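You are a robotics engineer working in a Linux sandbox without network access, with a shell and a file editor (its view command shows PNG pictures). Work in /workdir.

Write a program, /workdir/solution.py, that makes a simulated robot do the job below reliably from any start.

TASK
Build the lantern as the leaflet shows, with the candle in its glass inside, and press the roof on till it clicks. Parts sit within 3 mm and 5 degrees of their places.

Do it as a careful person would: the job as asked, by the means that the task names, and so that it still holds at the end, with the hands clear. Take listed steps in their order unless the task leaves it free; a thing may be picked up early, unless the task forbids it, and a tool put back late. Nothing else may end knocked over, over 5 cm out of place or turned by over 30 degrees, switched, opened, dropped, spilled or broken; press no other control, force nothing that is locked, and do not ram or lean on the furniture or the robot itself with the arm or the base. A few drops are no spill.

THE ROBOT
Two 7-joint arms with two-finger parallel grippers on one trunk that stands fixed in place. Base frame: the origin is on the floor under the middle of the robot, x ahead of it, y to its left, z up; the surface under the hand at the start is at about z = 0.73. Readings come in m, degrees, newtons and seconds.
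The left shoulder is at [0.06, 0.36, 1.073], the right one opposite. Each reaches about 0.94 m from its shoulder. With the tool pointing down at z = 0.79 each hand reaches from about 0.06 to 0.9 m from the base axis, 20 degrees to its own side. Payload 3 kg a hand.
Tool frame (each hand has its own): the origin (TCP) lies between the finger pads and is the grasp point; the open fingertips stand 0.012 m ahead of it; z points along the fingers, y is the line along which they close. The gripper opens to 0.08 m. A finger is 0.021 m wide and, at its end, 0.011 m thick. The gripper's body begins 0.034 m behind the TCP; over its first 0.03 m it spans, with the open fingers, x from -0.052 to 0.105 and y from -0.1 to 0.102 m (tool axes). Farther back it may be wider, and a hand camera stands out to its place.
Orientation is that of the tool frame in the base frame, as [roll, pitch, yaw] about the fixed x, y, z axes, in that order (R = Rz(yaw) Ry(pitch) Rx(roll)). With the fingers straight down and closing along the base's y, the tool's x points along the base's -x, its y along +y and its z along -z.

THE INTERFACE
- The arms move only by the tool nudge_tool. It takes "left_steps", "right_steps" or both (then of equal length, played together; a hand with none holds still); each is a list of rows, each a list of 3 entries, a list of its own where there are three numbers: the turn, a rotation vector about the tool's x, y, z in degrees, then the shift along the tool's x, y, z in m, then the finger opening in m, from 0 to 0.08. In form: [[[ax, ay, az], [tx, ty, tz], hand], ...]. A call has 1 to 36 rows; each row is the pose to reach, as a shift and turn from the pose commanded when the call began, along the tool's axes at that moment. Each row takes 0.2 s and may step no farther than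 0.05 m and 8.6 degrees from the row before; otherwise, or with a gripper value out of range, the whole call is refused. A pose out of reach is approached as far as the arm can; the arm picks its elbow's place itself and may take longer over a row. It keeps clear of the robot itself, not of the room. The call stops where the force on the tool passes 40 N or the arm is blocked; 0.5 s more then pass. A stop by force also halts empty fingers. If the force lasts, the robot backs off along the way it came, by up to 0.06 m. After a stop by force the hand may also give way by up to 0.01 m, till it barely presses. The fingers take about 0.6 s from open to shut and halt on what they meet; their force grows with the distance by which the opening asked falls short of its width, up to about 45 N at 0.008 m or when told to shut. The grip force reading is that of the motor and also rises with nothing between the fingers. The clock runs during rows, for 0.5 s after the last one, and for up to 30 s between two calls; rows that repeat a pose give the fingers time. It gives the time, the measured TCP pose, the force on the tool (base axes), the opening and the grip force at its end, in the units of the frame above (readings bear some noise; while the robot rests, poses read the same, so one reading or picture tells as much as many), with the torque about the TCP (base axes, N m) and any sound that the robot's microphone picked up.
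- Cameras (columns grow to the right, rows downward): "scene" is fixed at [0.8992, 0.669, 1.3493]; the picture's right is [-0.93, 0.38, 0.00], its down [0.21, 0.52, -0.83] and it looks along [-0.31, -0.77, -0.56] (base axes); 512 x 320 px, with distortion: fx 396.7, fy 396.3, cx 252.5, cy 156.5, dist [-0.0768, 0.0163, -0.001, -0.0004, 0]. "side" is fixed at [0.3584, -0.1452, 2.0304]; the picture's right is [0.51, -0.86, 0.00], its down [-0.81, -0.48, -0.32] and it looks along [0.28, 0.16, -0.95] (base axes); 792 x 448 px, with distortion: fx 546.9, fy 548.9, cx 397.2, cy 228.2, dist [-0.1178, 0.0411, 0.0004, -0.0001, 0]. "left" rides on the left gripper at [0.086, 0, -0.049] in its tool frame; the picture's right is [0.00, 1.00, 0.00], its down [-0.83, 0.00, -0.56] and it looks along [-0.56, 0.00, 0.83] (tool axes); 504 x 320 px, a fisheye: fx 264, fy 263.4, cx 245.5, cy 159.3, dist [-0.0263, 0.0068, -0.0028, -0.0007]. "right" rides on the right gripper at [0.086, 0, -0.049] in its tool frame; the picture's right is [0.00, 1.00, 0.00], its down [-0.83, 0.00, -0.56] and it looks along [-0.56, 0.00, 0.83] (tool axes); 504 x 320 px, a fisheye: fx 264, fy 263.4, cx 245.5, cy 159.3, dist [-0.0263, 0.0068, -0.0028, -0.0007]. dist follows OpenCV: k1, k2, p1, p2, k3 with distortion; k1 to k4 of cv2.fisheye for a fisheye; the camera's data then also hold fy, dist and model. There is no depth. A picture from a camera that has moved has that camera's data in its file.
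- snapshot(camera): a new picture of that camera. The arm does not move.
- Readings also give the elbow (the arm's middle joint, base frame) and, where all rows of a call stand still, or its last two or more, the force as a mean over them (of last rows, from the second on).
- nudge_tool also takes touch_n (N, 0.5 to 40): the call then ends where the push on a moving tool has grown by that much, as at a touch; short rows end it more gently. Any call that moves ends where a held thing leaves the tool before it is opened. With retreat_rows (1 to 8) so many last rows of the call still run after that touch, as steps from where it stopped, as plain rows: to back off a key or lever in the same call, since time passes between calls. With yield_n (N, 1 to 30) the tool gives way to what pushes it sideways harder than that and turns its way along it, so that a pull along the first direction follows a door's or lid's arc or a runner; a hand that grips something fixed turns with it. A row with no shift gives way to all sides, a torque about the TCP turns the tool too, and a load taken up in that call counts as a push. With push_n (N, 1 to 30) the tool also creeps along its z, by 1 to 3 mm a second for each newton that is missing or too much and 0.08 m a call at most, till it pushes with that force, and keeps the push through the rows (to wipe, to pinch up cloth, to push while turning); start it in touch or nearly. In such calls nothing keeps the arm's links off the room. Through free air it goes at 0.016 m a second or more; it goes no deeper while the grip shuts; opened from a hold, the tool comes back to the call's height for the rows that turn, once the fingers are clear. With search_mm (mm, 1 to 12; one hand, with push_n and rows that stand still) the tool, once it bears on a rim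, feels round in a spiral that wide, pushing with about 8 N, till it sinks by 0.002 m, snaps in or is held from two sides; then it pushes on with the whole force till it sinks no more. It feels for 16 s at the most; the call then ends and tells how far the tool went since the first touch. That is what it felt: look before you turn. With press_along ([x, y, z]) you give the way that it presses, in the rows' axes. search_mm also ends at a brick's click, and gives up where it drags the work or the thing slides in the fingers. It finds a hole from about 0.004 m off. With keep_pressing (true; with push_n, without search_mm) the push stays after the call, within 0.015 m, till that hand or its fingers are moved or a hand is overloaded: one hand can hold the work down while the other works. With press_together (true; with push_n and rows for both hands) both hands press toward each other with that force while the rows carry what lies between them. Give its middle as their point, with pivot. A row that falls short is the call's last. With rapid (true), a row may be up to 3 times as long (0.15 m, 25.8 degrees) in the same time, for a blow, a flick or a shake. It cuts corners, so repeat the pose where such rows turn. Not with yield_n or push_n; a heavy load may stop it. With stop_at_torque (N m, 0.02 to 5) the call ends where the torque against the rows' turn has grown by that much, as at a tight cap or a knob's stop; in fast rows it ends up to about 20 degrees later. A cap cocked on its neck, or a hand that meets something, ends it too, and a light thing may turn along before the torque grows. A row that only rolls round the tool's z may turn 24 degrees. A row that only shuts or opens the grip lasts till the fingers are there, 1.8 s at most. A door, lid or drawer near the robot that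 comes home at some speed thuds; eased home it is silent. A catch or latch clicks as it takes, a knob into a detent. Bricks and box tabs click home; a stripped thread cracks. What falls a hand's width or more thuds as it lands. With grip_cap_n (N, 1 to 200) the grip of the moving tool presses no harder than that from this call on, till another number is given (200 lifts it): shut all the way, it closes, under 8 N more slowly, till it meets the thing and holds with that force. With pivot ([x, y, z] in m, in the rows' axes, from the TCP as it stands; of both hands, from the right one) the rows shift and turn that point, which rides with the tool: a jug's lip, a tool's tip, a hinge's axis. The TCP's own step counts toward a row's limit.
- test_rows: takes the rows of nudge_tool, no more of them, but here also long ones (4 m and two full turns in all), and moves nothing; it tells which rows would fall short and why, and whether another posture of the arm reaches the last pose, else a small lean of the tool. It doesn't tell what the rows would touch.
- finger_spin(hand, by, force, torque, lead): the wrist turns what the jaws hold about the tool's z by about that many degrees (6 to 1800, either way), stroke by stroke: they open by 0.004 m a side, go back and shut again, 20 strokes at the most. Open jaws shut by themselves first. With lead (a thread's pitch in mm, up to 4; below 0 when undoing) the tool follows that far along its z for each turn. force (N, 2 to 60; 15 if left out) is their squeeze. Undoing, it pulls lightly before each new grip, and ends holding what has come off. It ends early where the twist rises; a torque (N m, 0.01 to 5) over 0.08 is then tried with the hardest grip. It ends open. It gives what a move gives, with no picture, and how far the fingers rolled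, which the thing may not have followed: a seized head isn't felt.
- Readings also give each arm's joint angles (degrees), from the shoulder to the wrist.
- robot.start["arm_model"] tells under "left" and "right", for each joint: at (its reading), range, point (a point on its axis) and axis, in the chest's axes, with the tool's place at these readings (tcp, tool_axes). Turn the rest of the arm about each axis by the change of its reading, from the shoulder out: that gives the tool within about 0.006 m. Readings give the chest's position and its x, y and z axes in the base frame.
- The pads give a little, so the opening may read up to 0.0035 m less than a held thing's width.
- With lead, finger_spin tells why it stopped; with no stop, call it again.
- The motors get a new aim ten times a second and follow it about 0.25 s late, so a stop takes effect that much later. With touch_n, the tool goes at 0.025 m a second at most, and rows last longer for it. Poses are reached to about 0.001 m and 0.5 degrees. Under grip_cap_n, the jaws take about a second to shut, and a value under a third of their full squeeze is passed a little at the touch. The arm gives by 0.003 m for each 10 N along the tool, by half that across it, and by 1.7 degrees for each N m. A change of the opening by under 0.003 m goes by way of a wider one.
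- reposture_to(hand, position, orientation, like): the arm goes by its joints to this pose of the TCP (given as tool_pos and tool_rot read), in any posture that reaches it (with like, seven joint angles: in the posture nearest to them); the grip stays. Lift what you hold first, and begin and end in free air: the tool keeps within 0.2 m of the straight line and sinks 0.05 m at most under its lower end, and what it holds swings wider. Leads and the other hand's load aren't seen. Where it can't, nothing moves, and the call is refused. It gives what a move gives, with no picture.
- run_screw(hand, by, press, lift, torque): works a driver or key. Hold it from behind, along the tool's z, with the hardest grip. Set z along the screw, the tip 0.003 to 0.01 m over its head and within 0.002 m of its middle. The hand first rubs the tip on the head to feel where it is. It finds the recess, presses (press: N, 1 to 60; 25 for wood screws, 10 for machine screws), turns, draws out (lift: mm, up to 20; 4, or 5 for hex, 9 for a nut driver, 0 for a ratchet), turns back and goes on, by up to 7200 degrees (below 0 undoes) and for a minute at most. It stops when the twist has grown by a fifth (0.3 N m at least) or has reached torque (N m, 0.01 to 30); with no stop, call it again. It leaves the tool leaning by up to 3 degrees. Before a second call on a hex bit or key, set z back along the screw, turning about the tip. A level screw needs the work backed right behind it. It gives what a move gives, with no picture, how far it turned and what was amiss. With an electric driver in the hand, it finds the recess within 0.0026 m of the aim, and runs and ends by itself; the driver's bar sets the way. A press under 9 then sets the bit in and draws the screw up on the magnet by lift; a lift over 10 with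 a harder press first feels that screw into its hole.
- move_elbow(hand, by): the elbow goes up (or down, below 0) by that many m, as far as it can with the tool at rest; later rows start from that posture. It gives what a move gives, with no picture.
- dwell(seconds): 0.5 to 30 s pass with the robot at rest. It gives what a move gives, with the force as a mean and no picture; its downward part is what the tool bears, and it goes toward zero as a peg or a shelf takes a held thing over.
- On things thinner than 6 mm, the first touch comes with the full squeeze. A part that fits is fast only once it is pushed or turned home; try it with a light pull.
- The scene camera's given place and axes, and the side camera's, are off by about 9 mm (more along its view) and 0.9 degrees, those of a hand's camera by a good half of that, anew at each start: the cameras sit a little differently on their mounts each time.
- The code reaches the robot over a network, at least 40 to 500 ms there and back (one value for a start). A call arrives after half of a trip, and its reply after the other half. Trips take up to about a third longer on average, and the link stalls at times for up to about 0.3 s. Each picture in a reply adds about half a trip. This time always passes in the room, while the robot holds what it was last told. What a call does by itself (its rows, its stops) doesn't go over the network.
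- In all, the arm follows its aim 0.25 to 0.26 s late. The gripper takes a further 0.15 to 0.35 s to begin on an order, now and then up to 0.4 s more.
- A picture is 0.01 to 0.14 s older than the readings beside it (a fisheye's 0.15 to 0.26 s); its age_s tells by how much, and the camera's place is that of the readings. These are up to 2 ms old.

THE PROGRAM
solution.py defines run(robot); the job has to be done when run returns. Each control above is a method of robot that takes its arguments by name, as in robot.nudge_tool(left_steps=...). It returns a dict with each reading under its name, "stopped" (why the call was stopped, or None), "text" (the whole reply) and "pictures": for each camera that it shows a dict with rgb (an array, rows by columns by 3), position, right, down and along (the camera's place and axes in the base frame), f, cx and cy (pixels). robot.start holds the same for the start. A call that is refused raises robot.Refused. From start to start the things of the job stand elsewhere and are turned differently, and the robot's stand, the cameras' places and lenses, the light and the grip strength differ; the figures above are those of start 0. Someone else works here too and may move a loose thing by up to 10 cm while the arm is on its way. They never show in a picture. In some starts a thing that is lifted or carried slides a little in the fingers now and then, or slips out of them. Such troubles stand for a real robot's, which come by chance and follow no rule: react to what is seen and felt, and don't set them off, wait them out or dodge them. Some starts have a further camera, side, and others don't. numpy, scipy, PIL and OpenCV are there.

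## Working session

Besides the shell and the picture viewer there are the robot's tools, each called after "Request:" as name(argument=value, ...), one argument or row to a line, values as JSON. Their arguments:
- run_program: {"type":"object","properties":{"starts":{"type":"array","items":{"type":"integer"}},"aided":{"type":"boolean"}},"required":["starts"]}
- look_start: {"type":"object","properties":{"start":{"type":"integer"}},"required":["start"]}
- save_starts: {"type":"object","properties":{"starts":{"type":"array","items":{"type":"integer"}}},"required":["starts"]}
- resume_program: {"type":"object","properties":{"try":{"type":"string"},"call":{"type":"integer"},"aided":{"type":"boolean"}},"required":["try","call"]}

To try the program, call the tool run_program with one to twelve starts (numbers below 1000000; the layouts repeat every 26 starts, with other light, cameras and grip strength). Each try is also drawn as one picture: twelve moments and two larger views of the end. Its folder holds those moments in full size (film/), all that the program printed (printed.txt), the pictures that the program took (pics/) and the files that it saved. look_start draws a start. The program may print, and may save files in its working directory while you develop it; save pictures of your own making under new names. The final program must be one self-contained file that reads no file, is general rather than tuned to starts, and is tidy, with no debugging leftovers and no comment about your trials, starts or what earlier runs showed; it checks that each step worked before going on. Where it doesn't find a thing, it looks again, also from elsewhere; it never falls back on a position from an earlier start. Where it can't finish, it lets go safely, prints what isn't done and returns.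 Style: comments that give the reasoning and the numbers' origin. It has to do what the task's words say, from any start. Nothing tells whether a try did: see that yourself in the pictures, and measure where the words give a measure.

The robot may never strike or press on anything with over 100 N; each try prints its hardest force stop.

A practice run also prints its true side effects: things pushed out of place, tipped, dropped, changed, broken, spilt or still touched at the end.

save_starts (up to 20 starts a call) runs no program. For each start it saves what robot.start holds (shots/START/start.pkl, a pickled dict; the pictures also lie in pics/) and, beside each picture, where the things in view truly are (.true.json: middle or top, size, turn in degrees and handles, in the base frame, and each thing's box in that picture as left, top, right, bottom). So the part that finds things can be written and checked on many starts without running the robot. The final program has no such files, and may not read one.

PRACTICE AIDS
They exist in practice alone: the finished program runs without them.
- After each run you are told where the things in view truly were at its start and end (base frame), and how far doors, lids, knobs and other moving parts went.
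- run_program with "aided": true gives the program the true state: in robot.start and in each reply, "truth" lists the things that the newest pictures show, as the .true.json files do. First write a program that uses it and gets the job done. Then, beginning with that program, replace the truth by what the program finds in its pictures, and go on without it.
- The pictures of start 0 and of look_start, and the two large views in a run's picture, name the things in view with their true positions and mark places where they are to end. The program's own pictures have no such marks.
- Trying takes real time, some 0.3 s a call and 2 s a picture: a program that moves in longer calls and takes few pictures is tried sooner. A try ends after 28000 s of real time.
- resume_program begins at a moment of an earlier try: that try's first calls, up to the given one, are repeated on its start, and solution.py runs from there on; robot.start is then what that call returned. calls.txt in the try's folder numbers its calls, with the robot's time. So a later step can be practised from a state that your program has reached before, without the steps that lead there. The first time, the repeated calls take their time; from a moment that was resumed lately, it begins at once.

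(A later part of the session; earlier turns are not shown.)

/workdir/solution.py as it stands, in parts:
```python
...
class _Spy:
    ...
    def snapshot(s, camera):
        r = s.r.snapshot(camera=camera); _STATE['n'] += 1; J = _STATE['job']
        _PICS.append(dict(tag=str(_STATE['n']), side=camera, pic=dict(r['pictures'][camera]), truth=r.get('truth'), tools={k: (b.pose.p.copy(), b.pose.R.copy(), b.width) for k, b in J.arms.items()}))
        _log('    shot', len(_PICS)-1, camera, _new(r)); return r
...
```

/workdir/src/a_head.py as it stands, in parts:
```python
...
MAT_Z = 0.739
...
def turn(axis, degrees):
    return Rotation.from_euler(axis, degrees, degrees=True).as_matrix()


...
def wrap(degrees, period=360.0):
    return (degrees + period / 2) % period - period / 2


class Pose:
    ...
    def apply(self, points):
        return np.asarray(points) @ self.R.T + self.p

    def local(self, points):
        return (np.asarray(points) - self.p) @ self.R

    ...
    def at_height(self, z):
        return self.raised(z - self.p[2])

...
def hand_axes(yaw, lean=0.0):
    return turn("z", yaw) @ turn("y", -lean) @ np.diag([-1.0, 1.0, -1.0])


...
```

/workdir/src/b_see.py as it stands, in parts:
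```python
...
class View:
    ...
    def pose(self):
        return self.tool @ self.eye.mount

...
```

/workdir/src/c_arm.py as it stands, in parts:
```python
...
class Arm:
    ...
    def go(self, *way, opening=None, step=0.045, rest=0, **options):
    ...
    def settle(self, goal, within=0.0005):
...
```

Request:
run_program(
  starts=[1,2,6,8,9,11,13,16,18,19,22,24],
  aided=true,
)

```text
start 1: the program ran to its end; ended at 420 s after 267 calls; force stops 0; side effects: none; picture: runs/011_start1/film.png
truly, at the start (base frame, m): amber votive glass middle [0.7, -0.199, 0.759], turned 40.0 degrees; striped votive candle middle [0.832, 0.007, 0.77], turned -44.0 degrees; lantern pane middle [0.765, 0.317, 0.783], turned 0.0 degrees; lantern pane middle [0.765, 0.217, 0.783], turned 0.0 degrees; lantern pane middle [0.765, 0.267, 0.783], turned 0.0 degrees; lantern pane middle [0.765, 0.167, 0.783], turned 0.0 degrees; lantern roof middle [0.819, -0.21, 0.77], turned 136.0 degrees; lantern frame middle [0.73, 0.03, 0.79], turned -90.0 degrees; lantern board middle [0.785, 0.03, 0.743], turned -90.0 degrees
truly, at the end (base frame, m): amber votive glass middle [0.696, 0.03, 0.771], turned 40.0 degrees; striped votive candle middle [0.695, 0.029, 0.787], turned 60.0 degrees; lantern pane middle [0.734, 0.029, 0.795], turned -90.0 degrees; lantern pane middle [0.696, 0.068, 0.795], turned 0.0 degrees; lantern pane middle [0.657, 0.029, 0.795], turned -90.0 degrees; lantern pane middle [0.696, -0.01, 0.795], turned 0.0 degrees; lantern roof middle [0.696, 0.029, 0.865], turned 179.0 degrees
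  > 78 make_room candle[832.1,6.9,739.0]y0.0t0.0
  > 94 set_aside candle[832.1,6.9,739.0]y0.0t0.0 right s4.8 pick y-175 l20 put y-75 [796.0,-77.0,739.0]y0.0t0.0
The lantern is built and its roof has clicked on.
t 420.5 cpu 42

start 2: the program ran to its end; ended at 374 s after 235 calls; force stops 0; side effects: none; picture: runs/011_start2/film.png
truly, at the start (base frame, m): amber votive glass middle [0.809, -0.023, 0.759], turned 24.0 degrees; striped votive candle middle [0.642, -0.151, 0.77], turned -64.0 degrees; lantern pane middle [0.715, 0.267, 0.783], turned 0.0 degrees; lantern pane middle [0.715, 0.167, 0.783], turned 0.0 degrees; lantern pane middle [0.715, 0.217, 0.783], turned 0.0 degrees; lantern pane middle [0.715, 0.117, 0.783], turned 0.0 degrees; lantern roof middle [0.789, -0.224, 0.77], turned -144.0 degrees; lantern frame middle [0.68, -0.02, 0.79], turned -90.0 degrees; lantern board middle [0.735, -0.02, 0.743], turned -90.0 degrees
truly, at the end (base frame, m): amber votive glass middle [0.681, -0.02, 0.771], turned -14.0 degrees; striped votive candle middle [0.681, -0.019, 0.787], turned -114.0 degrees; lantern pane middle [0.719, -0.021, 0.795], turned -90.0 degrees; lantern pane middle [0.681, 0.019, 0.795], turned 0.0 degrees; lantern pane middle [0.641, -0.02, 0.795], turned -90.0 degrees; lantern pane middle [0.68, -0.058, 0.795], turned 0.0 degrees; lantern roof middle [0.68, -0.02, 0.865], turned 180.0 degrees
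  > 51 set_aside glass[808.7,-23.0,739.0]y-0.0t0.0 right s7.2 pick y180 l15 put y-70 [775.0,-98.0,739.0]y0.0t0.0
The lantern is built and its roof has clicked on.
t 374.1 cpu 39

start 6: the program ran to its end; ended at 438 s after 258 calls; force stops 0; side effects: none; picture: runs/011_start6/film.png
truly, at the start (base frame, m): amber votive glass middle [0.834, -0.022, 0.759], turned 84.0 degrees; striped votive candle middle [0.627, -0.335, 0.77], turned -144.0 degrees; lantern pane middle [0.715, 0.217, 0.783], turned 0.0 degrees; lantern pane middle [0.715, 0.117, 0.783], turned 0.0 degrees; lantern pane middle [0.715, 0.167, 0.783], turned 0.0 degrees; lantern pane middle [0.715, 0.067, 0.783], turned 0.0 degrees; lantern roof middle [0.751, -0.224, 0.77], turned 104.0 degrees; lantern frame middle [0.68, -0.07, 0.79], turned -90.0 degrees; lantern board middle [0.735, -0.07, 0.743], turned -90.0 degrees
truly, at the end (base frame, m): amber votive glass middle [0.681, -0.07, 0.771], turned 19.0 degrees; striped votive candle middle [0.681, -0.069, 0.787], turned -144.0 degrees; lantern pane middle [0.641, -0.07, 0.795], turned -90.0 degrees; lantern pane middle [0.681, -0.03, 0.795], turned 0.0 degrees; lantern pane middle [0.719, -0.069, 0.795], turned -90.0 degrees; lantern pane middle [0.68, -0.109, 0.795], turned 0.0 degrees; lantern roof middle [0.68, -0.07, 0.865], turned 90.0 degrees
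  > 51 set_aside glass[834.0,-22.0,739.0]y0.0t0.0 right s7.9 pick y30 l25 put y115 [796.0,-119.0,739.0]y0.0t0.0
The lantern is built and its roof has clicked on.
t 438.3 cpu 37

start 8: the program ran to its end; ended at 426 s after 280 calls; force stops 0; side effects: none; picture: runs/011_start8/film.png
truly, at the start (base frame, m): amber votive glass middle [0.682, -0.337, 0.759], turned -70.0 degrees; striped votive candle middle [0.865, -0.047, 0.77], turned -113.0 degrees; lantern pane middle [0.715, 0.267, 0.783], turned 0.0 degrees; lantern pane middle [0.715, 0.167, 0.783], turned 0.0 degrees; lantern pane middle [0.715, 0.217, 0.783], turned 0.0 degrees; lantern pane middle [0.715, 0.117, 0.783], turned 0.0 degrees; lantern roof middle [0.839, -0.204, 0.77], turned -89.0 degrees; lantern frame middle [0.68, -0.02, 0.79], turned -90.0 degrees; lantern board middle [0.735, -0.02, 0.743], turned -90.0 degrees
truly, at the end (base frame, m): amber votive glass middle [0.681, -0.019, 0.771], turned -70.0 degrees; striped votive candle middle [0.68, -0.019, 0.787], turned -48.0 degrees; lantern pane middle [0.718, -0.02, 0.795], turned -90.0 degrees; lantern pane middle [0.68, 0.02, 0.795], turned 0.0 degrees; lantern pane middle [0.64, -0.019, 0.795], turned -90.0 degrees; lantern pane middle [0.68, -0.059, 0.795], turned 0.0 degrees; lantern roof middle [0.68, -0.02, 0.865], turned -90.0 degrees
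  > 51 make_room glass[679.5,-19.5,725.6]y-0.0t14.4
  @ 51 Looking again: no hand can get at the glass
  > 96 set_aside candle[865.6,-47.1,739.0]y0.0t0.0 right s6.9 pick y15 l30 put y85 [796.0,-98.0,739.0]y0.0t0.0
The lantern is built and its roof has clicked on.
t 426.1 cpu 54

start 9: the program ran to its end; ended at 392 s after 239 calls; force stops 0; side effects: none; picture: runs/011_start9/film.png
truly, at the start (base frame, m): amber votive glass middle [0.85, -0.037, 0.759], turned -53.0 degrees; striped votive candle middle [0.595, -0.253, 0.77], turned -7.0 degrees; lantern pane middle [0.715, 0.217, 0.783], turned 0.0 degrees; lantern pane middle [0.715, 0.117, 0.783], turned 0.0 degrees; lantern pane middle [0.715, 0.167, 0.783], turned 0.0 degrees; lantern pane middle [0.715, 0.067, 0.783], turned 0.0 degrees; lantern roof middle [0.754, -0.302, 0.77], turned -112.0 degrees; lantern frame middle [0.68, -0.07, 0.79], turned -90.0 degrees; lantern board middle [0.735, -0.07, 0.743], turned -90.0 degrees
truly, at the end (base frame, m): amber votive glass middle [0.68, -0.069, 0.771], turned -103.0 degrees; striped votive candle middle [0.68, -0.069, 0.787], turned -7.0 degrees; lantern pane middle [0.641, -0.07, 0.795], turned -90.0 degrees; lantern pane middle [0.679, -0.031, 0.795], turned 0.0 degrees; lantern pane middle [0.719, -0.069, 0.795], turned -90.0 degrees; lantern pane middle [0.68, -0.109, 0.795], turned 0.0 degrees; lantern roof middle [0.68, -0.07, 0.865], turned -89.0 degrees
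  > 51 set_aside glass[850.0,-37.2,739.0]y-0.0t0.0 right s7.6 pick y15 l30 put y110 [796.0,-119.0,739.0]y0.0t0.0
The lantern is built and its roof has clicked on.
t 392.0 cpu 36

start 11: the program ran to its end; ended at 365 s after 235 calls; force stops 0; side effects: none; picture: runs/011_start11/film.png
truly, at the start (base frame, m): amber votive glass middle [0.597, -0.224, 0.759], turned 49.0 degrees; striped votive candle middle [0.817, -0.076, 0.77], turned 99.0 degrees; lantern pane middle [0.715, 0.267, 0.783], turned 0.0 degrees; lantern pane middle [0.715, 0.167, 0.783], turned 0.0 degrees; lantern pane middle [0.715, 0.217, 0.783], turned 0.0 degrees; lantern pane middle [0.715, 0.117, 0.783], turned 0.0 degrees; lantern roof middle [0.766, -0.249, 0.77], turned 68.0 degrees; lantern frame middle [0.68, -0.02, 0.79], turned -90.0 degrees; lantern board middle [0.735, -0.02, 0.743], turned -90.0 degrees
truly, at the end (base frame, m): amber votive glass middle [0.681, -0.02, 0.771], turned 45.0 degrees; striped votive candle middle [0.681, -0.019, 0.787], turned 180.0 degrees; lantern pane middle [0.718, -0.02, 0.795], turned -90.0 degrees; lantern pane middle [0.68, 0.019, 0.795], turned 0.0 degrees; lantern pane middle [0.641, -0.02, 0.795], turned -90.0 degrees; lantern pane middle [0.68, -0.059, 0.795], turned 0.0 degrees; lantern roof middle [0.68, -0.02, 0.865], turned 91.0 degrees
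  > 72 set_aside candle[817.0,-76.2,739.0]y0.0t0.0 right s10.0 pick y15 l10 put y85 [775.0,-119.0,739.0]y0.0t0.0
The lantern is built and its roof has clicked on.
t 364.9 cpu 40

start 13: the program ran to its end; ended at 454 s after 261 calls; force stops 0; side effects: none; picture: runs/011_start13/film.png
truly, at the start (base frame, m): amber votive glass middle [0.634, -0.218, 0.759], turned 18.0 degrees; striped votive candle middle [0.592, -0.028, 0.77], turned -121.0 degrees; lantern pane middle [0.715, 0.317, 0.783], turned 0.0 degrees; lantern pane middle [0.715, 0.217, 0.783], turned 0.0 degrees; lantern pane middle [0.715, 0.267, 0.783], turned 0.0 degrees; lantern pane middle [0.715, 0.167, 0.783], turned 0.0 degrees; lantern roof middle [0.778, -0.254, 0.77], turned -91.0 degrees; lantern frame middle [0.68, 0.03, 0.79], turned -90.0 degrees; lantern board middle [0.735, 0.03, 0.743], turned -90.0 degrees
truly, at the end (base frame, m): amber votive glass middle [0.681, 0.03, 0.771], turned 18.0 degrees; striped votive candle middle [0.68, 0.029, 0.787], turned -148.0 degrees; lantern pane middle [0.641, 0.029, 0.795], turned -90.0 degrees; lantern pane middle [0.681, 0.068, 0.795], turned 0.0 degrees; lantern pane middle [0.72, 0.029, 0.795], turned -90.0 degrees; lantern pane middle [0.681, -0.009, 0.795], turned 0.0 degrees; lantern roof middle [0.68, 0.03, 0.865], turned -90.0 degrees
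  > 51 make_room glass[678.9,30.9,725.2]y-0.0t11.5
  @ 51 Looking again: no hand can get at the glass
  > 94 set_aside candle[592.1,-27.8,739.0]y0.0t0.0 right s10.1 pick y10 l10 put y60 [649.0,-77.0,739.0]y0.0t0.0
The lantern is built and its roof has clicked on.
t 453.8 cpu 51

start 16: the program ran to its end; ended at 367 s after 228 calls; force stops 0; side effects: none; picture: runs/011_start16/film.png
truly, at the start (base frame, m): amber votive glass middle [0.784, 0.066, 0.759], turned -173.0 degrees; striped votive candle middle [0.748, -0.136, 0.77], turned -110.0 degrees; lantern pane middle [0.715, 0.267, 0.783], turned 0.0 degrees; lantern pane middle [0.715, 0.167, 0.783], turned 0.0 degrees; lantern pane middle [0.715, 0.217, 0.783], turned 0.0 degrees; lantern pane middle [0.715, 0.117, 0.783], turned 0.0 degrees; lantern roof middle [0.824, -0.258, 0.77], turned 9.0 degrees; lantern frame middle [0.68, -0.02, 0.79], turned -90.0 degrees; lantern board middle [0.735, -0.02, 0.743], turned -90.0 degrees
truly, at the end (base frame, m): amber votive glass middle [0.679, -0.018, 0.771], turned -162.0 degrees; striped votive candle middle [0.68, -0.017, 0.787], turned -74.0 degrees; lantern pane middle [0.717, -0.018, 0.795], turned -89.0 degrees; lantern pane middle [0.679, -0.058, 0.795], turned 1.0 degrees; lantern pane middle [0.639, -0.019, 0.795], turned -88.0 degrees; lantern pane middle [0.677, 0.021, 0.795], turned 1.0 degrees; lantern roof middle [0.678, -0.018, 0.865], turned 1.0 degrees
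The lantern is built and its roof has clicked on.
t 367.0 cpu 37

start 18: the program ran to its end; ended at 3 s after 1 calls; force stops 0; side effects: none; picture: runs/011_start18/film.png
truly, at the start (base frame, m): amber votive glass middle [0.709, 0.182, 0.759], turned 110.0 degrees; striped votive candle middle [0.76, -0.058, 0.77], turned -116.0 degrees; lantern pane middle [0.815, 0.367, 0.783], turned 0.0 degrees; lantern pane middle [0.815, 0.267, 0.783], turned 0.0 degrees; lantern pane middle [0.815, 0.317, 0.783], turned 0.0 degrees; lantern pane middle [0.815, 0.217, 0.783], turned 0.0 degrees; lantern roof middle [0.857, -0.051, 0.77], turned 79.0 degrees; lantern frame middle [0.78, 0.08, 0.79], turned -90.0 degrees
truly, at the end (base frame, m): amber votive glass middle [0.709, 0.182, 0.759], turned 110.0 degrees; striped votive candle middle [0.76, -0.058, 0.77], turned -116.0 degrees; lantern pane middle [0.815, 0.367, 0.783], turned 0.0 degrees; lantern pane middle [0.815, 0.267, 0.783], turned 0.0 degrees; lantern pane middle [0.815, 0.317, 0.783], turned 0.0 degrees; lantern pane middle [0.815, 0.217, 0.783], turned 0.0 degrees; lantern roof middle [0.857, -0.051, 0.77], turned 79.0 degrees; door middle [0.1, -0.572, 0.999], turned to 0.0 degrees (shut 0.0, open 100.0)
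truly, parts that move: door turns from 0 (shut) to 100 (open) degrees: 0 at the start, 0 to 0 on the way, 0 at the end
ra or '', _new(r))
                                                                                                                                                                                   ~~~~^^^
  File "solution.py", line 881, in _new
    new = [n for n in map(_fmt, r.get('truth', [])) if n not in _SEEN]
                      ~~~^^^^^^^^^^^^^^^^^^^^^^^^^^
  File "solution.py", line 878, in _fmt
    def _fmt(t): return f"{t['name'].split()[-1]}{np.round(np.array(t['centre'])*1e3).astype(int).tolist()}y{t['yaw']:.0f}t{t['tilt']:.0f}".replace(' ', '')
                                                                                                             ~^^^^^^^
KeyError: 'yaw'

t 3.1 cpu 1

start 19: the program ran to its end; ended at 467 s after 275 calls; force stops 0; side effects: none; picture: runs/011_start19/film.png
truly, at the start (base frame, m): amber votive glass middle [0.617, -0.025, 0.756], turned -78.0 degrees; striped votive candle middle [0.638, -0.135, 0.77], turned -144.0 degrees; lantern pane middle [0.765, 0.217, 0.783], turned 0.0 degrees; lantern pane middle [0.765, 0.117, 0.783], turned 0.0 degrees; lantern pane middle [0.765, 0.167, 0.783], turned 0.0 degrees; lantern pane middle [0.765, 0.067, 0.783], turned 0.0 degrees; lantern roof middle [0.879, -0.087, 0.77], turned -77.0 degrees; lantern frame middle [0.73, -0.07, 0.79], turned -90.0 degrees
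truly, at the end (base frame, m): amber votive glass middle [0.729, -0.069, 0.771], turned -74.0 degrees; striped votive candle middle [0.638, -0.135, 0.77], turned -144.0 degrees; lantern pane middle [0.765, 0.217, 0.783], turned 0.0 degrees; lantern pane middle [0.765, 0.117, 0.783], turned 0.0 degrees; lantern pane middle [0.765, 0.167, 0.783], turned 0.0 degrees; lantern pane middle [0.765, 0.067, 0.783], turned 0.0 degrees; lantern roof middle [0.879, -0.087, 0.77], turned -77.0 degrees
  > 51 make_room glass[729.1,-69.6,726.1]y-0.1t10.9
  @ 51 Looking again: no hand can get at the glass
  @ 106 Looking again: the hand met something on its way to the candle
  @ 138 Looking again: the hand met something on its way to the candle
  @ 175 Looking again: the hand met something on its way to the candle
  @ 209 Looking again: the hand met something on its way to the candle
  @ 241 Looking again: the hand met something on its way to the candle
  @ 274 Looking again: the hand met something on its way to the candle
Not in place: candle, red pane, red pane, green pane, green pane, roof
t 466.7 cpu 101

start 22: the program ran to its end; ended at 438 s after 257 calls; force stops 0; side effects: none; picture: runs/011_start22/film.png
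truly, at the start (base frame, m): amber votive glass middle [0.589, -0.03, 0.759], turned 93.0 degrees; striped votive candle middle [0.783, 0.045, 0.77], turned -27.0 degrees; lantern pane middle [0.715, 0.367, 0.783], turned 0.0 degrees; lantern pane middle [0.715, 0.267, 0.783], turned 0.0 degrees; lantern pane middle [0.715, 0.317, 0.783], turned 0.0 degrees; lantern pane middle [0.715, 0.217, 0.783], turned 0.0 degrees; lantern roof middle [0.722, -0.19, 0.77], turned 0.0 degrees; lantern frame middle [0.68, 0.08, 0.79], turned -90.0 degrees; lantern board middle [0.735, 0.08, 0.743], turned -90.0 degrees
truly, at the end (base frame, m): amber votive glass middle [0.679, 0.081, 0.771], turned 79.0 degrees; striped votive candle middle [0.68, 0.081, 0.787], turned 158.0 degrees; lantern pane middle [0.719, 0.081, 0.795], turned -90.0 degrees; lantern pane middle [0.68, 0.12, 0.795], turned 0.0 degrees; lantern pane middle [0.642, 0.081, 0.795], turned -90.0 degrees; lantern pane middle [0.68, 0.042, 0.795], turned 0.0 degrees; lantern roof middle [0.68, 0.081, 0.865], turned 0.0 degrees
  > 51 make_room glass[679.1,79.7,725.9]y-0.0t13.1
  @ 51 Looking again: no hand can get at the glass
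The lantern is built and its roof has clicked on.
t 437.4 cpu 47

start 24: the program ran to its end; ended at 466 s after 260 calls; force stops 0; side effects: none; picture: runs/011_start24/film.png
truly, at the start (base frame, m): amber votive glass middle [0.846, -0.009, 0.759], turned -123.0 degrees; striped votive candle middle [0.805, -0.162, 0.77], turned -69.0 degrees; lantern pane middle [0.715, 0.217, 0.783], turned 0.0 degrees; lantern pane middle [0.715, 0.117, 0.783], turned 0.0 degrees; lantern pane middle [0.715, 0.167, 0.783], turned 0.0 degrees; lantern pane middle [0.715, 0.067, 0.783], turned 0.0 degrees; lantern roof middle [0.833, -0.271, 0.77], turned 34.0 degrees; lantern frame middle [0.68, -0.07, 0.79], turned -90.0 degrees; lantern board middle [0.735, -0.07, 0.743], turned -90.0 degrees
truly, at the end (base frame, m): amber votive glass middle [0.68, -0.069, 0.771], turned 167.0 degrees; striped votive candle middle [0.68, -0.069, 0.787], turned -69.0 degrees; lantern pane middle [0.64, -0.071, 0.795], turned -90.0 degrees; lantern pane middle [0.68, -0.031, 0.795], turned 0.0 degrees; lantern pane middle [0.719, -0.071, 0.795], turned -90.0 degrees; lantern pane middle [0.679, -0.109, 0.795], turned 0.0 degrees; lantern roof middle [0.68, -0.07, 0.865], turned 0.0 degrees
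  > 51 set_aside glass[846.1,-8.9,739.0]y-0.0t0.0 right s5.3 pick y40 l30 put y35 [754.0,-203.0,739.0]y0.0t0.0
The lantern is built and its roof has clicked on.
t 466.0 cpu 40
```

```bash
cd /workdir; grep -n -A22 "add_part.*candle" runs/011_start19/trace.txt | head -24 | cut -c1-260; echo; grep -A22 "add_part.*glass" runs/011_start16/trace.txt | head -20 | cut -c1-260; grep "fit glass" runs/011_start19/trace.txt | head -12 | cut -c1-200
```

```text
160:== add_part 171.8 candle 
161-== insert 171.8 candle[637.9,-134.9,739.0]y0.0t0.0 right s9.6 pick y20 l0 put y-0 [730.0,-69.7,756.5]y-0.0t0.0 
162-      99 r 174.2 [ 636.7 -134.6  836.5] F [0.0, 1.4, -0.1] w 0.048 0.0  
163-      100 r 175.4 [ 636.5 -134.6  835.6] F [-1.2, 0.4, 0.1] w 0.048 0.1  
164-    shot 27 right 
165-   fit candle 1 (3, 3, 0.1, 0.01, 0.01, 0.01) [637.9,-134.9,739.0]y0.0t0.0 -> [637.8,-134.7,739.0]y0.0t0.0 q0.89 err [-0.2  0.3 -0.5] 0.0s
166-== grip 175.4  candle 
167-      102 r 177.1 [ 636.5 -134.3  812.4] F [0.1, 0.1, -0.4] w 0.048 0.0  
168-      103 r 178.2 [ 638.6 -134.6  812.9] F [0.6, -0.3, 0.0] w 0.048 0.0  
169-      104 r 179.2 [ 637.7 -135.2  812.7] F [-0.2, 1.4, 0.5] w 0.048 0.0  
170-      105 r 180.2 [ 637.8 -134.5  812.8] F [0.7, 0.1, 0.0] w 0.048 0.1  
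171-      106 r 181.8 [ 639.  -134.5  795.7] F [0.7, 0.1, 1.1] w 0.048 0.1 ["stopped in row 5 (right hand): the force on the tool changed by as much as was asked; the commanded pose now lies on the row's line, as far along as the tool got"] roof[879,-87,770]y-
172-SETBACK the hand met something on its way to the candle
173-== let_go 181.8
174-== survey 181.8 1
175-      107 r 184.8 [ 499.6 -421.1  998.3] F [0.5, 0.5, -0.3] w 0.048 0.1  
176-      108 l 186.6 [ 612.7  429.9 1015.7] F [1.5, -0.4, 0.1] w 0.08 0.2  
177-      109 l 187.8 [ 612.5  430.  1015.7] F [-0.3, 0.4, 0.1] w 0.08 0.0  
178-    shot 28 left 
179-      111 l 190.1 [ 731.9  300.2 1016.7] F [0.9, 0.0, 0.6] w 0.08 0.1  
180-      112 l 191.3 [ 731.8  300.3 1016.7] F [-0.5, -1.0, 0.1] w 0.08 0.0  
181-    shot 29 left 
182-      114 l 194.6 [ 712.5   60.1 1015.9] F [0.0, 0.2, -0.6] w 0.08 0.1  
--

== add_part 72.1 glass 
== insert 72.1 glass[783.8,66.1,739.0]y-0.0t0.0 left s2.6 pick y-10 l0 put y-0 [680.0,-19.9,764.0]y-0.1t0.0 
      52 l 102.6 [786.   66.1 828.4] F [0.7, -0.5, -0.4] w 0.0581 0.0  
      53 l 103.8 [786.1  66.3 828.4] F [0.2, -0.2, 0.3] w 0.0581 0.0  
    shot 16 left 
   fit glass 1 (3, 3, 0.1, 0.01, 0.01, 0.01) [783.8,66.1,739.0]y-0.0t0.0 -> [783.8,66.4,739.0]y-0.0t0.0 q0.68 err [-0.2  0.4 -0. ] 0.2s
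== grip 103.8  glass 
      55 l 105.8 [785.1  67.3 804.9] F [-0.3, -0.5, -0.5] w 0.0581 0.0  
      56 l 106.8 [783.7  66.2 804.2] F [-0.2, 0.4, -0.8] w 0.0581 0.1  
      57 l 108.6 [782.7  64.7 784.1] F [1.5, -0.2, 1.6] w 0.0581 0.1  roof[824,-258,770]y10t0
      58 l 109.6 [783.8  66.4 782.8] F [1.8, -1.1, 1.7] w 0.0581 0.0  
      59 l 112.1 [783.8  66.6 782.8] F [1.4, -0.2, 0.6] w 0.0418 23.0  glass[784,67,759]y-174t0 frame[680,-19,790]y-89t0
      60 l 113.3 [783.7  65.3 803.2] F [-0.4, -0.4, -0.3] w 0.0418 23.3  glass[785,65,779]y-174t0
      61 l 115.6 [680.9 -19.  899. ] F [-0.1, -1.1, -0.1] w 0.0418 22.5  glass[681,-19,875]y-164t0
== line_up 115.6  glass   
      62 l 116.8 [681.3 -18.5 898.9] F [0.5, 0.0, -0.5] w 0.0418 23.5  glass[682,-19,875]y-164t0
    shot 17 left 
   fit glass 1 (0.5, 0.4, 5, 0.3, 0.7, 0.01) [681.3,-18.6,855.1]y-0.1t0.1 -> [681.6,-18.5,855.3]y-0.1t0.2 q0.50 err [-0.5  0.5  0.3] 0.2s
   fit frame 1 (3, 3, 0.1, 0.01, 0.01, 2) [680.0,-19.9,739.0]y-0.1t0.0 -> [679.7,-19.1,739.0]y0.7t0.0 q0.93 err [-0.3 -0.1 -0. ] 0.2s
      64 l 121.8 [679.8 -20.  812.7] F [0.1, 0.5, 0.0] w 0.0418 23.1  glass[680,-20,789]y-163t0
   fit glass 16 (4, 4, 8, 6, 6, 0.01) [730.0,-70.0,751.0]y-0.1t0.0 -> [729.1,-69.6,726.1]y-0.1t10.9 q0.40 err [115.8 -45.  -10.3] 1.4s
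   fit glass 8 (4, 4, 8, 6, 6, 0.01) [729.9,-70.0,751.0]y-0.1t0.0 -> [728.3,-68.2,739.7]y-0.1t5.2 q0.30 err [110.3 -41.7   3.6] 0.4s
   fit glass 8 (4, 4, 4, 6, 6, 0.01) [610.0,-23.0,739.0]y0.0t0.0 -> [618.9,-24.7,734.9]y0.0t11.8 q0.58 err [-2.2  0.2 -1.6] 0.4s
   fit glass 8 (3, 3, 3, 6, 6, 0.01) [618.9,-24.7,734.9]y0.0t11.8 -> [621.8,-24.8,735.5]y-0.0t16.0 q0.61 err [-0.7  0.1 -1.3] 0.4s
   fit glass 1 (3, 3, 0.1, 0.01, 0.01, 0.01) [621.8,-24.8,735.5]y-0.0t16.0 -> [621.8,-24.7,735.5]y-0.0t16.0 q0.48 err [-0.7  0.3 -1.2] 0.1s
   fit glass 1 (0.5, 0.4, 5, 0.3, 0.7, 0.01) [729.3,-70.1,856.6]y-0.1t0.1 -> [729.3,-69.3,856.4]y-0.1t0.1 q0.34 err [-0.7  0.7 -0.6] 0.1s
   fit glass 1 (1.5, 1.5, 2, 3, 3, 0.01) [730.0,-69.7,751.0]y-0.0t0.0 -> [729.0,-69.6,750.2]y-0.0t0.7 q0.52 err [-0.1 -0.4 -0.8] 0.1s
```

```bash
cd /workdir && grep -B1 "SETBACK the hand" runs/011_start19/trace.txt | grep -v "^--\|SETB" | sed 's/\["stopped.*got"\]/STOP/' | cut -c1-250; grep "== insert.*candle" runs/011_start19/trace.txt; grep -o "frame\[[^ ]*" runs/011_start19/trace.txt; grep -o " roof\[[^ ]*" runs/011_start19/trace.txt; ls runs/011_start19/film
```

```text
      106 r 181.8 [ 639.  -134.5  795.7] F [0.7, 0.1, 1.1] w 0.048 0.1 STOP roof[879,-87,770]y-76t0
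      138 r 234.4 [ 639.  -134.6  795.9] F [0.2, -0.3, -0.1] w 0.0477 0.1 STOP 
      175 r 298.5 [ 639.4 -134.4  795.4] F [0.7, 0.0, 0.7] w 0.0484 0.1 STOP 
      209 r 356.3 [ 638.3 -134.9  795.6] F [0.0, 0.1, 0.2] w 0.0487 0.1 STOP 
      241 r 408.9 [ 638.4 -134.4  795.5] F [-0.3, -0.5, 0.4] w 0.0479 0.1 STOP 
      274 r 463.6 [ 637.9 -135.1  795.9] F [-0.6, -0.1, 0.5] w 0.0481 0.1 STOP 
== insert 171.8 candle[637.9,-134.9,739.0]y0.0t0.0 right s9.6 pick y20 l0 put y-0 [730.0,-69.7,756.5]y-0.0t0.0 
== insert 215.9 candle[638.1,-134.9,739.0]y0.0t0.0 right s9.3 pick y20 l0 put y-0 [729.9,-70.0,756.5]y-0.1t0.0 
== insert 272.7 candle[637.9,-134.9,739.0]y0.0t0.0 right s9.4 pick y20 l0 put y-0 [730.0,-70.1,756.5]y-0.1t0.0 
== insert 332.9 candle[638.0,-134.7,739.0]y0.0t0.0 right s9.4 pick y20 l0 put y-0 [730.0,-69.9,756.5]y-0.1t0.0 
== insert 389.4 candle[638.0,-135.2,739.0]y0.0t0.0 right s9.4 pick y20 l0 put y-0 [729.9,-70.2,756.5]y-0.0t0.0 
== insert 443.0 candle[638.0,-135.0,739.0]y0.0t0.0 right s9.3 pick y20 l0 put y-0 [729.9,-70.1,756.5]y-0.1t0.0 
frame[730,-70,790]y-90t0
 roof[879,-87,770]y-77t0
 roof[879,-87,770]y-76t0
00_0s.png
01_19s.png
02_44s.png
03_64s.png
04_106s.png
05_144s.png
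06_174s.png
07_229s.png
08_271s.png
09_321s.png
10_409s.png
11_467s.png
```

View /workdir/runs/011_start19/film.png

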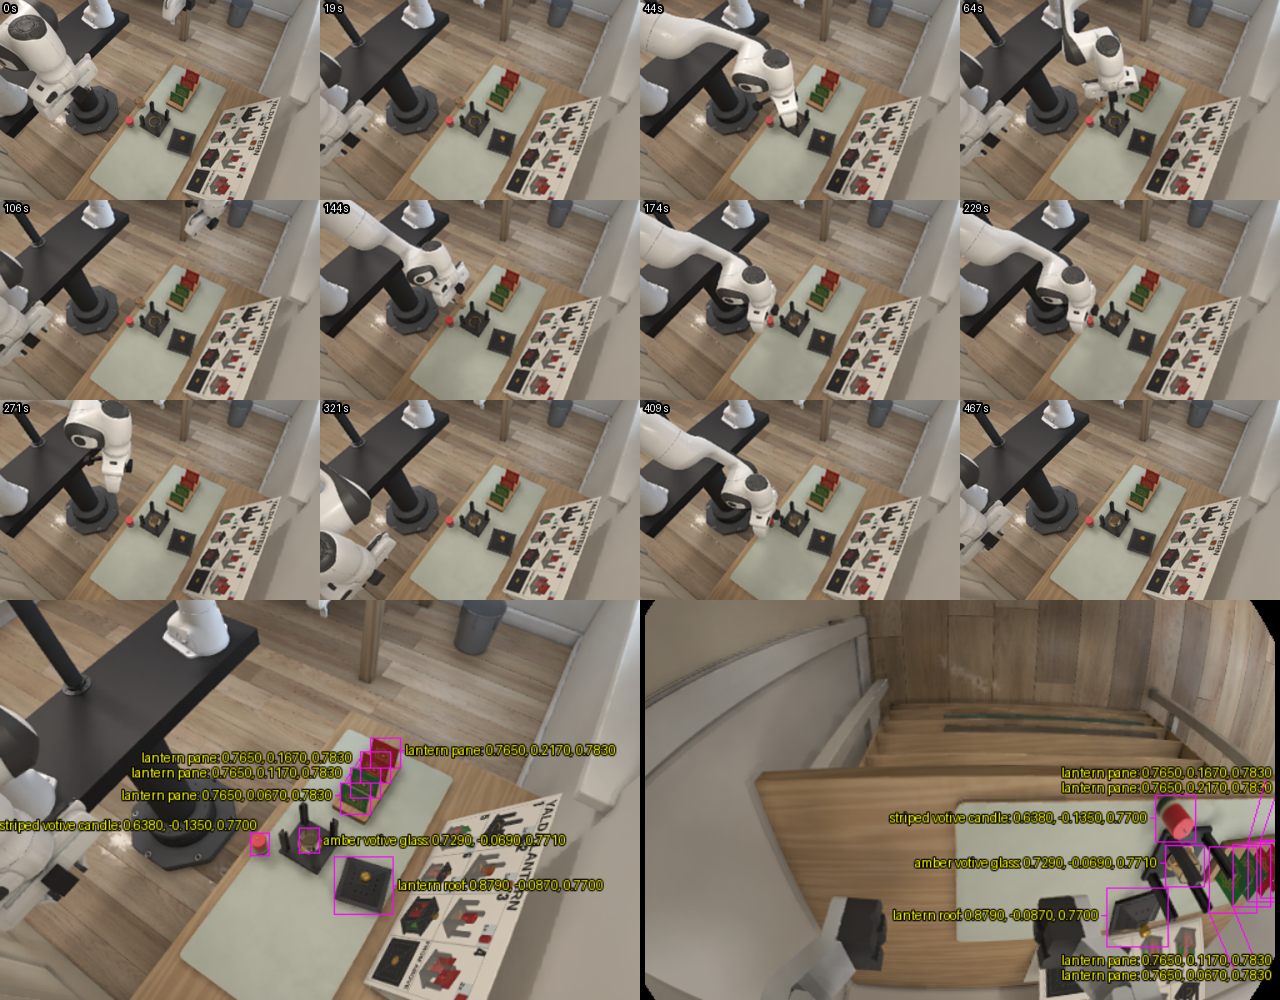

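```bash
cd /workdir && for r in 004_start0 005_start0 007_start20 008_start20; do echo "#### $r"; wc -l runs/$r/printed.txt; done; sed -n '/^def run/,$p' runs/008_start20/solution.py | cut -c1-220; cut -c1-150 runs/008_start20/printed.txt | grep -v "^ " | head -60
```

```text
#### 004_start0
33 runs/004_start0/printed.txt
#### 005_start0
45 runs/005_start0/printed.txt
#### 007_start20
150 runs/007_start20/printed.txt
#### 008_start20
24 runs/008_start20/printed.txt
def run(robot):
    import io, contextlib
    R = Arm(robot, 'right'); L = Arm(robot, 'left')
    F = np.array([0.68, -0.02])
    L.go([0.5, 0.45, 1.1])
    R.go([0.68, -0.02, 0.9], down(0), 0.0)
    out = []
    for dx, dy, yaw in [(0, 0, 0), (0.004, 0, 0), (-0.004, 0, 0), (0, 0, 90), (-0.065, 0, 0), (-0.072, 0, 0), (-0.076, 0, 0), (-0.082, 0, 0), (-0.092, 0, 0), (-0.088, -0.015, 0), (0.065, 0, 0), (0.072, 0, 0), (0.076, 0, 
        with contextlib.redirect_stdout(io.StringIO()):
            R.go(R.p*[1, 1, 0]+[0, 0, 0.86])
            R.go([F[0]+dx, F[1]+dy, 0.86], down(yaw))
            R.go([F[0]+dx, F[1]+dy, 0.813], hold=1)
            r = R.go(R.p*[1, 1, 0]+[0, 0, 0.775], step=0.004, touch_n=4)
            st = bool(r['stopped'])
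            if st: r = R.go(R.p-[0, 0, 0.004], hold=4)
        print(dx, dy, yaw, 'touched' if st else 'free', np.round((R.mp-[*F, 0])*1e3, 1), R.F, r['right_torque'])
    R.go(R.p*[1, 1, 0]+[0, 0, 0.86])
    R.go([F[0], F[1], 0.86], down(0))
    R.go([F[0], F[1]-0.039, 0.83], down(0))
    R.go([F[0]+0.03, F[1]-0.039, 0.83], step=0.003, touch_n=6)
    R.go(R.p+[0.003, 0, 0], hold=4)
    R.go(R.p-[0.01, 0, 0], hold=4)
    R.go(R.p*[1, 1, 0]+[0, 0, 0.9])
l 1.8 at [ 500.3  449.5 1103.6] err [ 0.3 -0.5  3.6] F [ 1.3 -0.9 -0.2] T [0.03, -0.03, 0.03] w 0.0799 gf 0.0  
r 4.3 at [681.3 -21.7 899.9] err [ 1.3 -1.7 -0.1] F [-0.1  0.4  0.9] T [-0.01, -0.01, 0.03] w 0.0001 gf 14.0  
0 0 0 touched [  1.3   0.4 806.8] [-1.3 -1.2  6. ] [0.28, -0.22, 0.03]
0.004 0 0 touched [  3.2   0.8 807.6] [-0.9 -0.3  4.1] [0.2, -0.16, 0.06]
-0.004 0 0 touched [ -2.5   1.  806.9] [0.  0.8 6.1] [-0.09, 0.21, -0.06]
0 0 90 touched [ -0.2  -0.4 805.8] [-0.5 -0.5  3.8] [0.07, 0.16, 0.06]
-0.065 0 0 touched [-63.5   1.  812.7] [-2.5  0.9  7.7] [0.33, -0.17, 0.12]
-0.072 0 0 touched [-71.5  -1.  809.8] [-0.7  0.6  6. ] [0.21, -0.15, 0.03]
-0.076 0 0 touched [-76.3   1.5 806.5] [-2.3  1.6  6.7] [0.11, -0.23, -0.01]
-0.082 0 0 touched [-82.9   1.2 800.3] [-1.7  0.3  5.4] [0.21, -0.26, 0.03]
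-0.092 0 0 touched [-91.6  -0.5 788.1] [-2.4 -0.1  2.5] [0.14, -0.19, 0.08]
-0.088 -0.015 0 touched [-86.5 -13.5 799.1] [-2.6 -1.1  4.6] [0.29, -0.29, 0.08]
0.065 0 0 touched [ 64.   -0.5 812.6] [ 0.6 -1.8  5.4] [0.28, 0.13, -0.07]
0.072 0 0 touched [ 72.4   2.8 807.8] [0.1 0.4 3.4] [0.16, 0.1, -0.03]
0.076 0 0 touched [ 76.3   0.  805.6] [1.2 0.  3.5] [0.15, 0.17, -0.11]
0.082 0 0 touched [ 81.4  -0.1 801.1] [3.  0.1 4.9] [0.22, 0.27, -0.15]
0.092 0 0 touched [ 92.3   0.6 782.6] [ 1.1 -0.1  1.3] [0.04, 0.16, -0.07]
r 109.4 at [770.8 -19.5 861.3] err [-1.4  0.1  1.3] F [ 0.1  0.7 -1.5] T [0.02, -0.03, 0.01] w 0.0001 gf 15.0  
r 110.9 at [679.9 -19.4 864.8] err [-0.1  0.6  4.8] F [0.3 0.7 0.3] T [-0.01, -0.01, 0.0] w 0.0001 gf 14.8  
r 112.0 at [678.6 -57.7 831.6] err [-1.4  1.3  1.6] F [-0.2  0.7  0. ] T [-0.02, 0.0, 0.04] w 0.0001 gf 14.8  
r 114.9 at [707.1 -59.7 831.7] err [-2.9 -0.7  1.7] F [-1.6  1.3  1.1] T [0.05, -0.02, 0.02] w 0.0001 gf 13.9  
r 116.5 at [709.5 -59.5 831.9] err [-3.5 -0.5  1.9] F [-2.2  1.1  1.7] T [0.0, 0.0, 0.01] w 0.0001 gf 14.9  
r 118.2 at [700.3 -59.2 830.4] err [-2.7 -0.2  0.4] F [ 0.9  0.  -0.5] T [0.02, -0.01, 0.04] w 0.0001 gf 14.3  
r 119.3 at [702.3 -60.7 900.1] err [-0.7 -1.7  0.1] F [ 0.3  0.9 -0.4] T [-0.01, -0.01, -0.04] w 0.0001 gf 14.4  
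```

```bash
cd /workdir && python -c "
import cv2,numpy as np
ims=[cv2.imread('runs/011_start19/film/'+f) for f in('06_174s.png','07_229s.png','10_409s.png','03_64s.png')]
print(ims[0].shape)
h,w=ims[0].shape[:2]
ims=[cv2.resize(i[int(.1*h):int(.8*h),int(.2*w):int(.65*w)],None,fx=1600/w,fy=1600/w,interpolation=cv2.INTER_CUBIC) for i in ims]
cv2.imwrite('v/a.png',np.vstack([np.hstack(ims[:2]),np.hstack(ims[2:])]))"
```

```text
(400, 640, 3)
```

View /workdir/v/a.png

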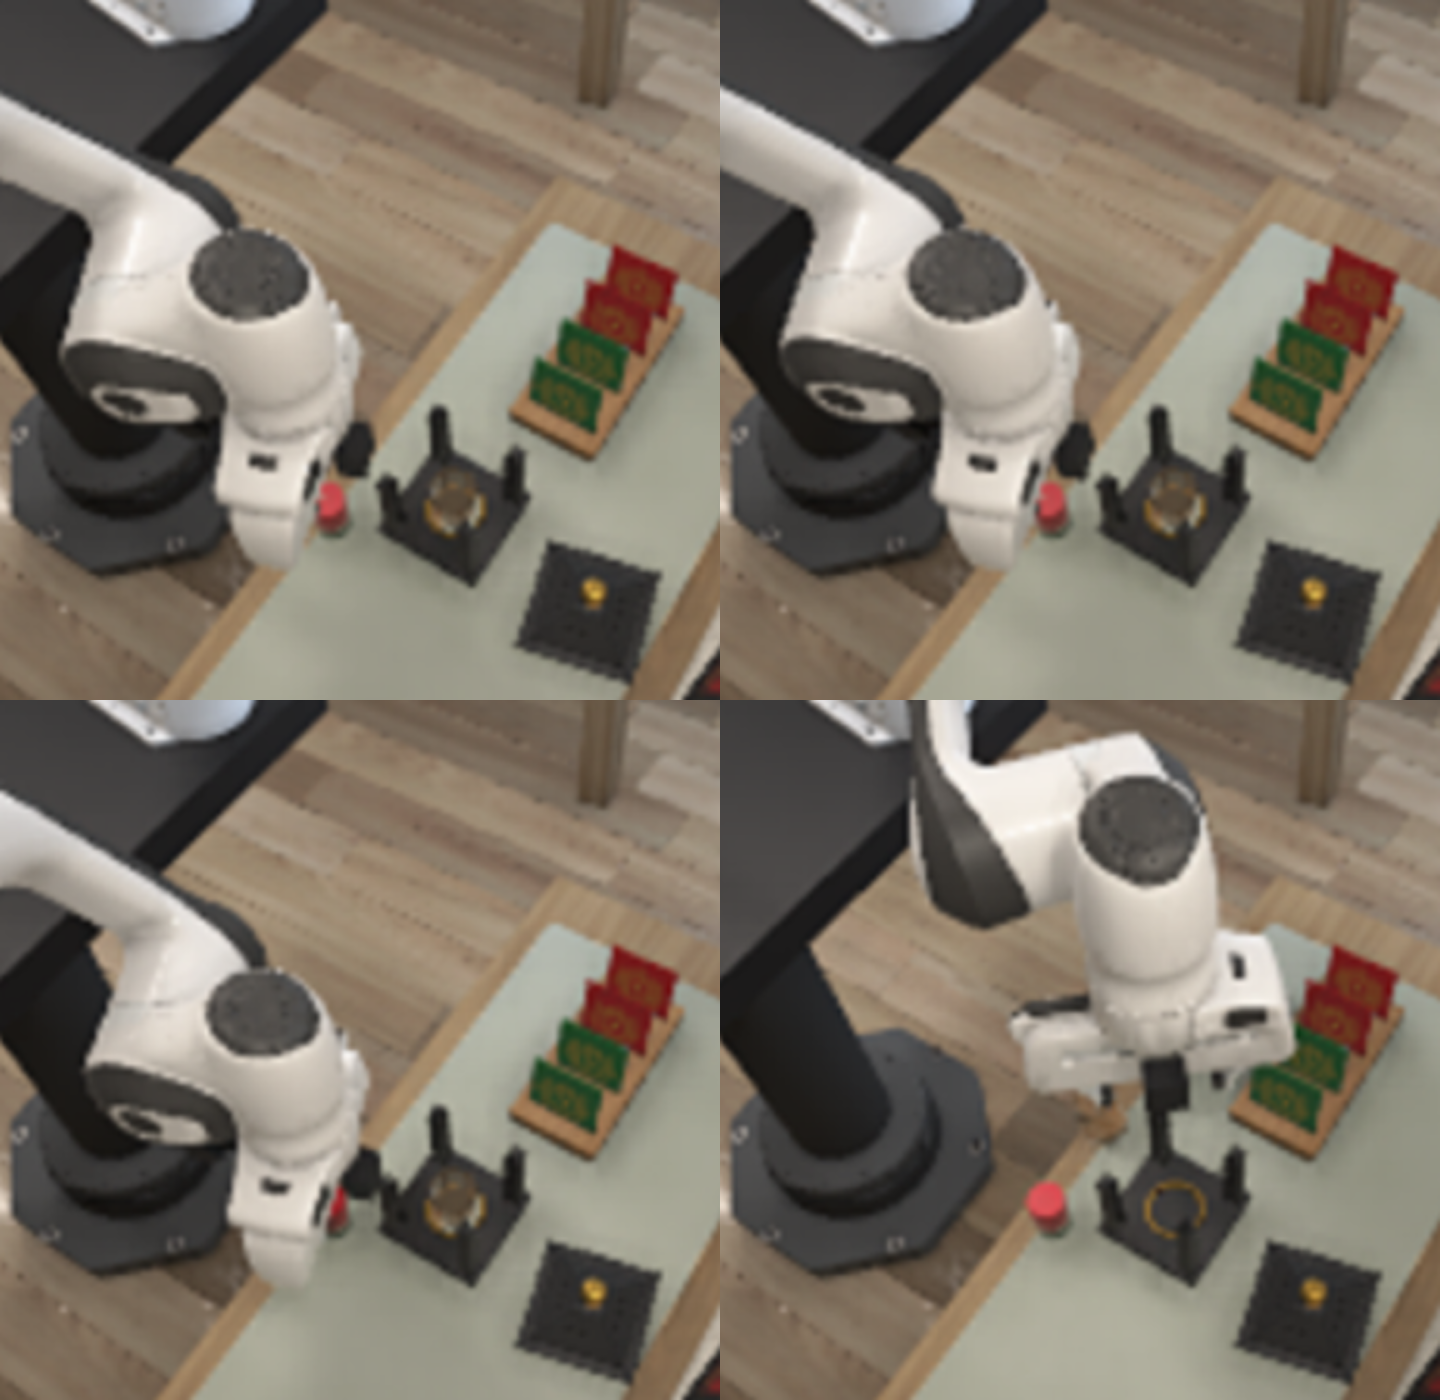

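```bash
cd /workdir && cat src/a_head.py src/b_see.py src/b_find.py src/d_plan.py src/c_arm.py > solution.py && cat >> solution.py <<'E'

def run(robot):
    import json
    R, L = Arm(robot, 'right'), Arm(robot, 'left')
    L.go(Pose([0.5, 0.45, 1.05], hand_axes(0)))
    R.go(Pose([0.6, -0.1, 0.95], hand_axes(45)), opening=0.048)
    out = []
    def frame():
        t = [t for t in robot.snapshot(camera='scene')['truth'] if 'frame' in t['name']][0]
        return Pose([*t['centre'][:2], MAT_Z], turn('z', wrap(t['yaw'], 90)))
    job = int(round(robot.start['right_tool_pos'][0]*1e4)) 
    for sign, yaw, L in ((-1, 45, [(x, y) for y in (0, .015, -.015, .028, -.028) for x in (.025, .035, .045, .05, .056)]),
                         (1, -135, [(x, y) for y in (0, .025, -.025) for x in (.04, .055, .07, .085, .098, .108)])):
        F = frame()
        for n, (x, y) in enumerate(L):
            if n % 3 == 0: F = frame()
            A = hand_axes(yaw); corner = F.apply([-.046, -.046, .102]); p = corner-A@[sign*x, y, 0]
            R.go(R.aim.at_height(.86), Pose([*p[:2], .86], A)); R.settle(Pose([*p[:2], .825], A), .0008)
            hit = R.go(R.aim.at_height(.765), step=0.004, touch_n=3)
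            out.append((sign*x, y, hit, *np.round(R.pose.local(corner)*1e3, 1)))
    R.go(R.aim.at_height(.9))
    open('probe.txt', 'w').write('\n'.join(' '.join(map(str, o)) for o in out))
E
```

```text
(no output)
```

Request:
run_program(
  starts=[5],
  aided=true,
)

```text
start 5: the program ran to its end; ended at 319 s after 173 calls; force stops 0; side effects: none; picture: runs/012_start5/film.png
truly, at the start (base frame, m): amber votive glass middle [0.637, -0.32, 0.759], turned 177.0 degrees; striped votive candle middle [0.845, -0.25, 0.77], turned -1.0 degrees; lantern pane middle [0.715, 0.267, 0.783], turned 0.0 degrees; lantern pane middle [0.715, 0.167, 0.783], turned 0.0 degrees; lantern pane middle [0.715, 0.217, 0.783], turned 0.0 degrees; lantern pane middle [0.715, 0.117, 0.783], turned 0.0 degrees; lantern roof middle [0.823, 0.003, 0.77], turned 96.0 degrees; lantern frame middle [0.68, -0.02, 0.79], turned -90.0 degrees; lantern board middle [0.735, -0.02, 0.743], turned -90.0 degrees; lantern leaflet middle [1.032, -0.034, 0.863], turned -90.0 degrees
truly, at the end (base frame, m): amber votive glass middle [0.637, -0.32, 0.759], turned 177.0 degrees; striped votive candle middle [0.845, -0.25, 0.77], turned -1.0 degrees; lantern pane middle [0.715, 0.267, 0.783], turned 0.0 degrees; lantern pane middle [0.715, 0.167, 0.783], turned 0.0 degrees; lantern pane middle [0.715, 0.217, 0.783], turned 0.0 degrees; lantern pane middle [0.715, 0.117, 0.783], turned 0.0 degrees; lantern roof middle [0.823, 0.003, 0.77], turned 96.0 degrees; lantern frame middle [0.68, -0.02, 0.79], turned -90.0 degrees; lantern board middle [0.735, -0.02, 0.743], turned -90.0 degrees
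```

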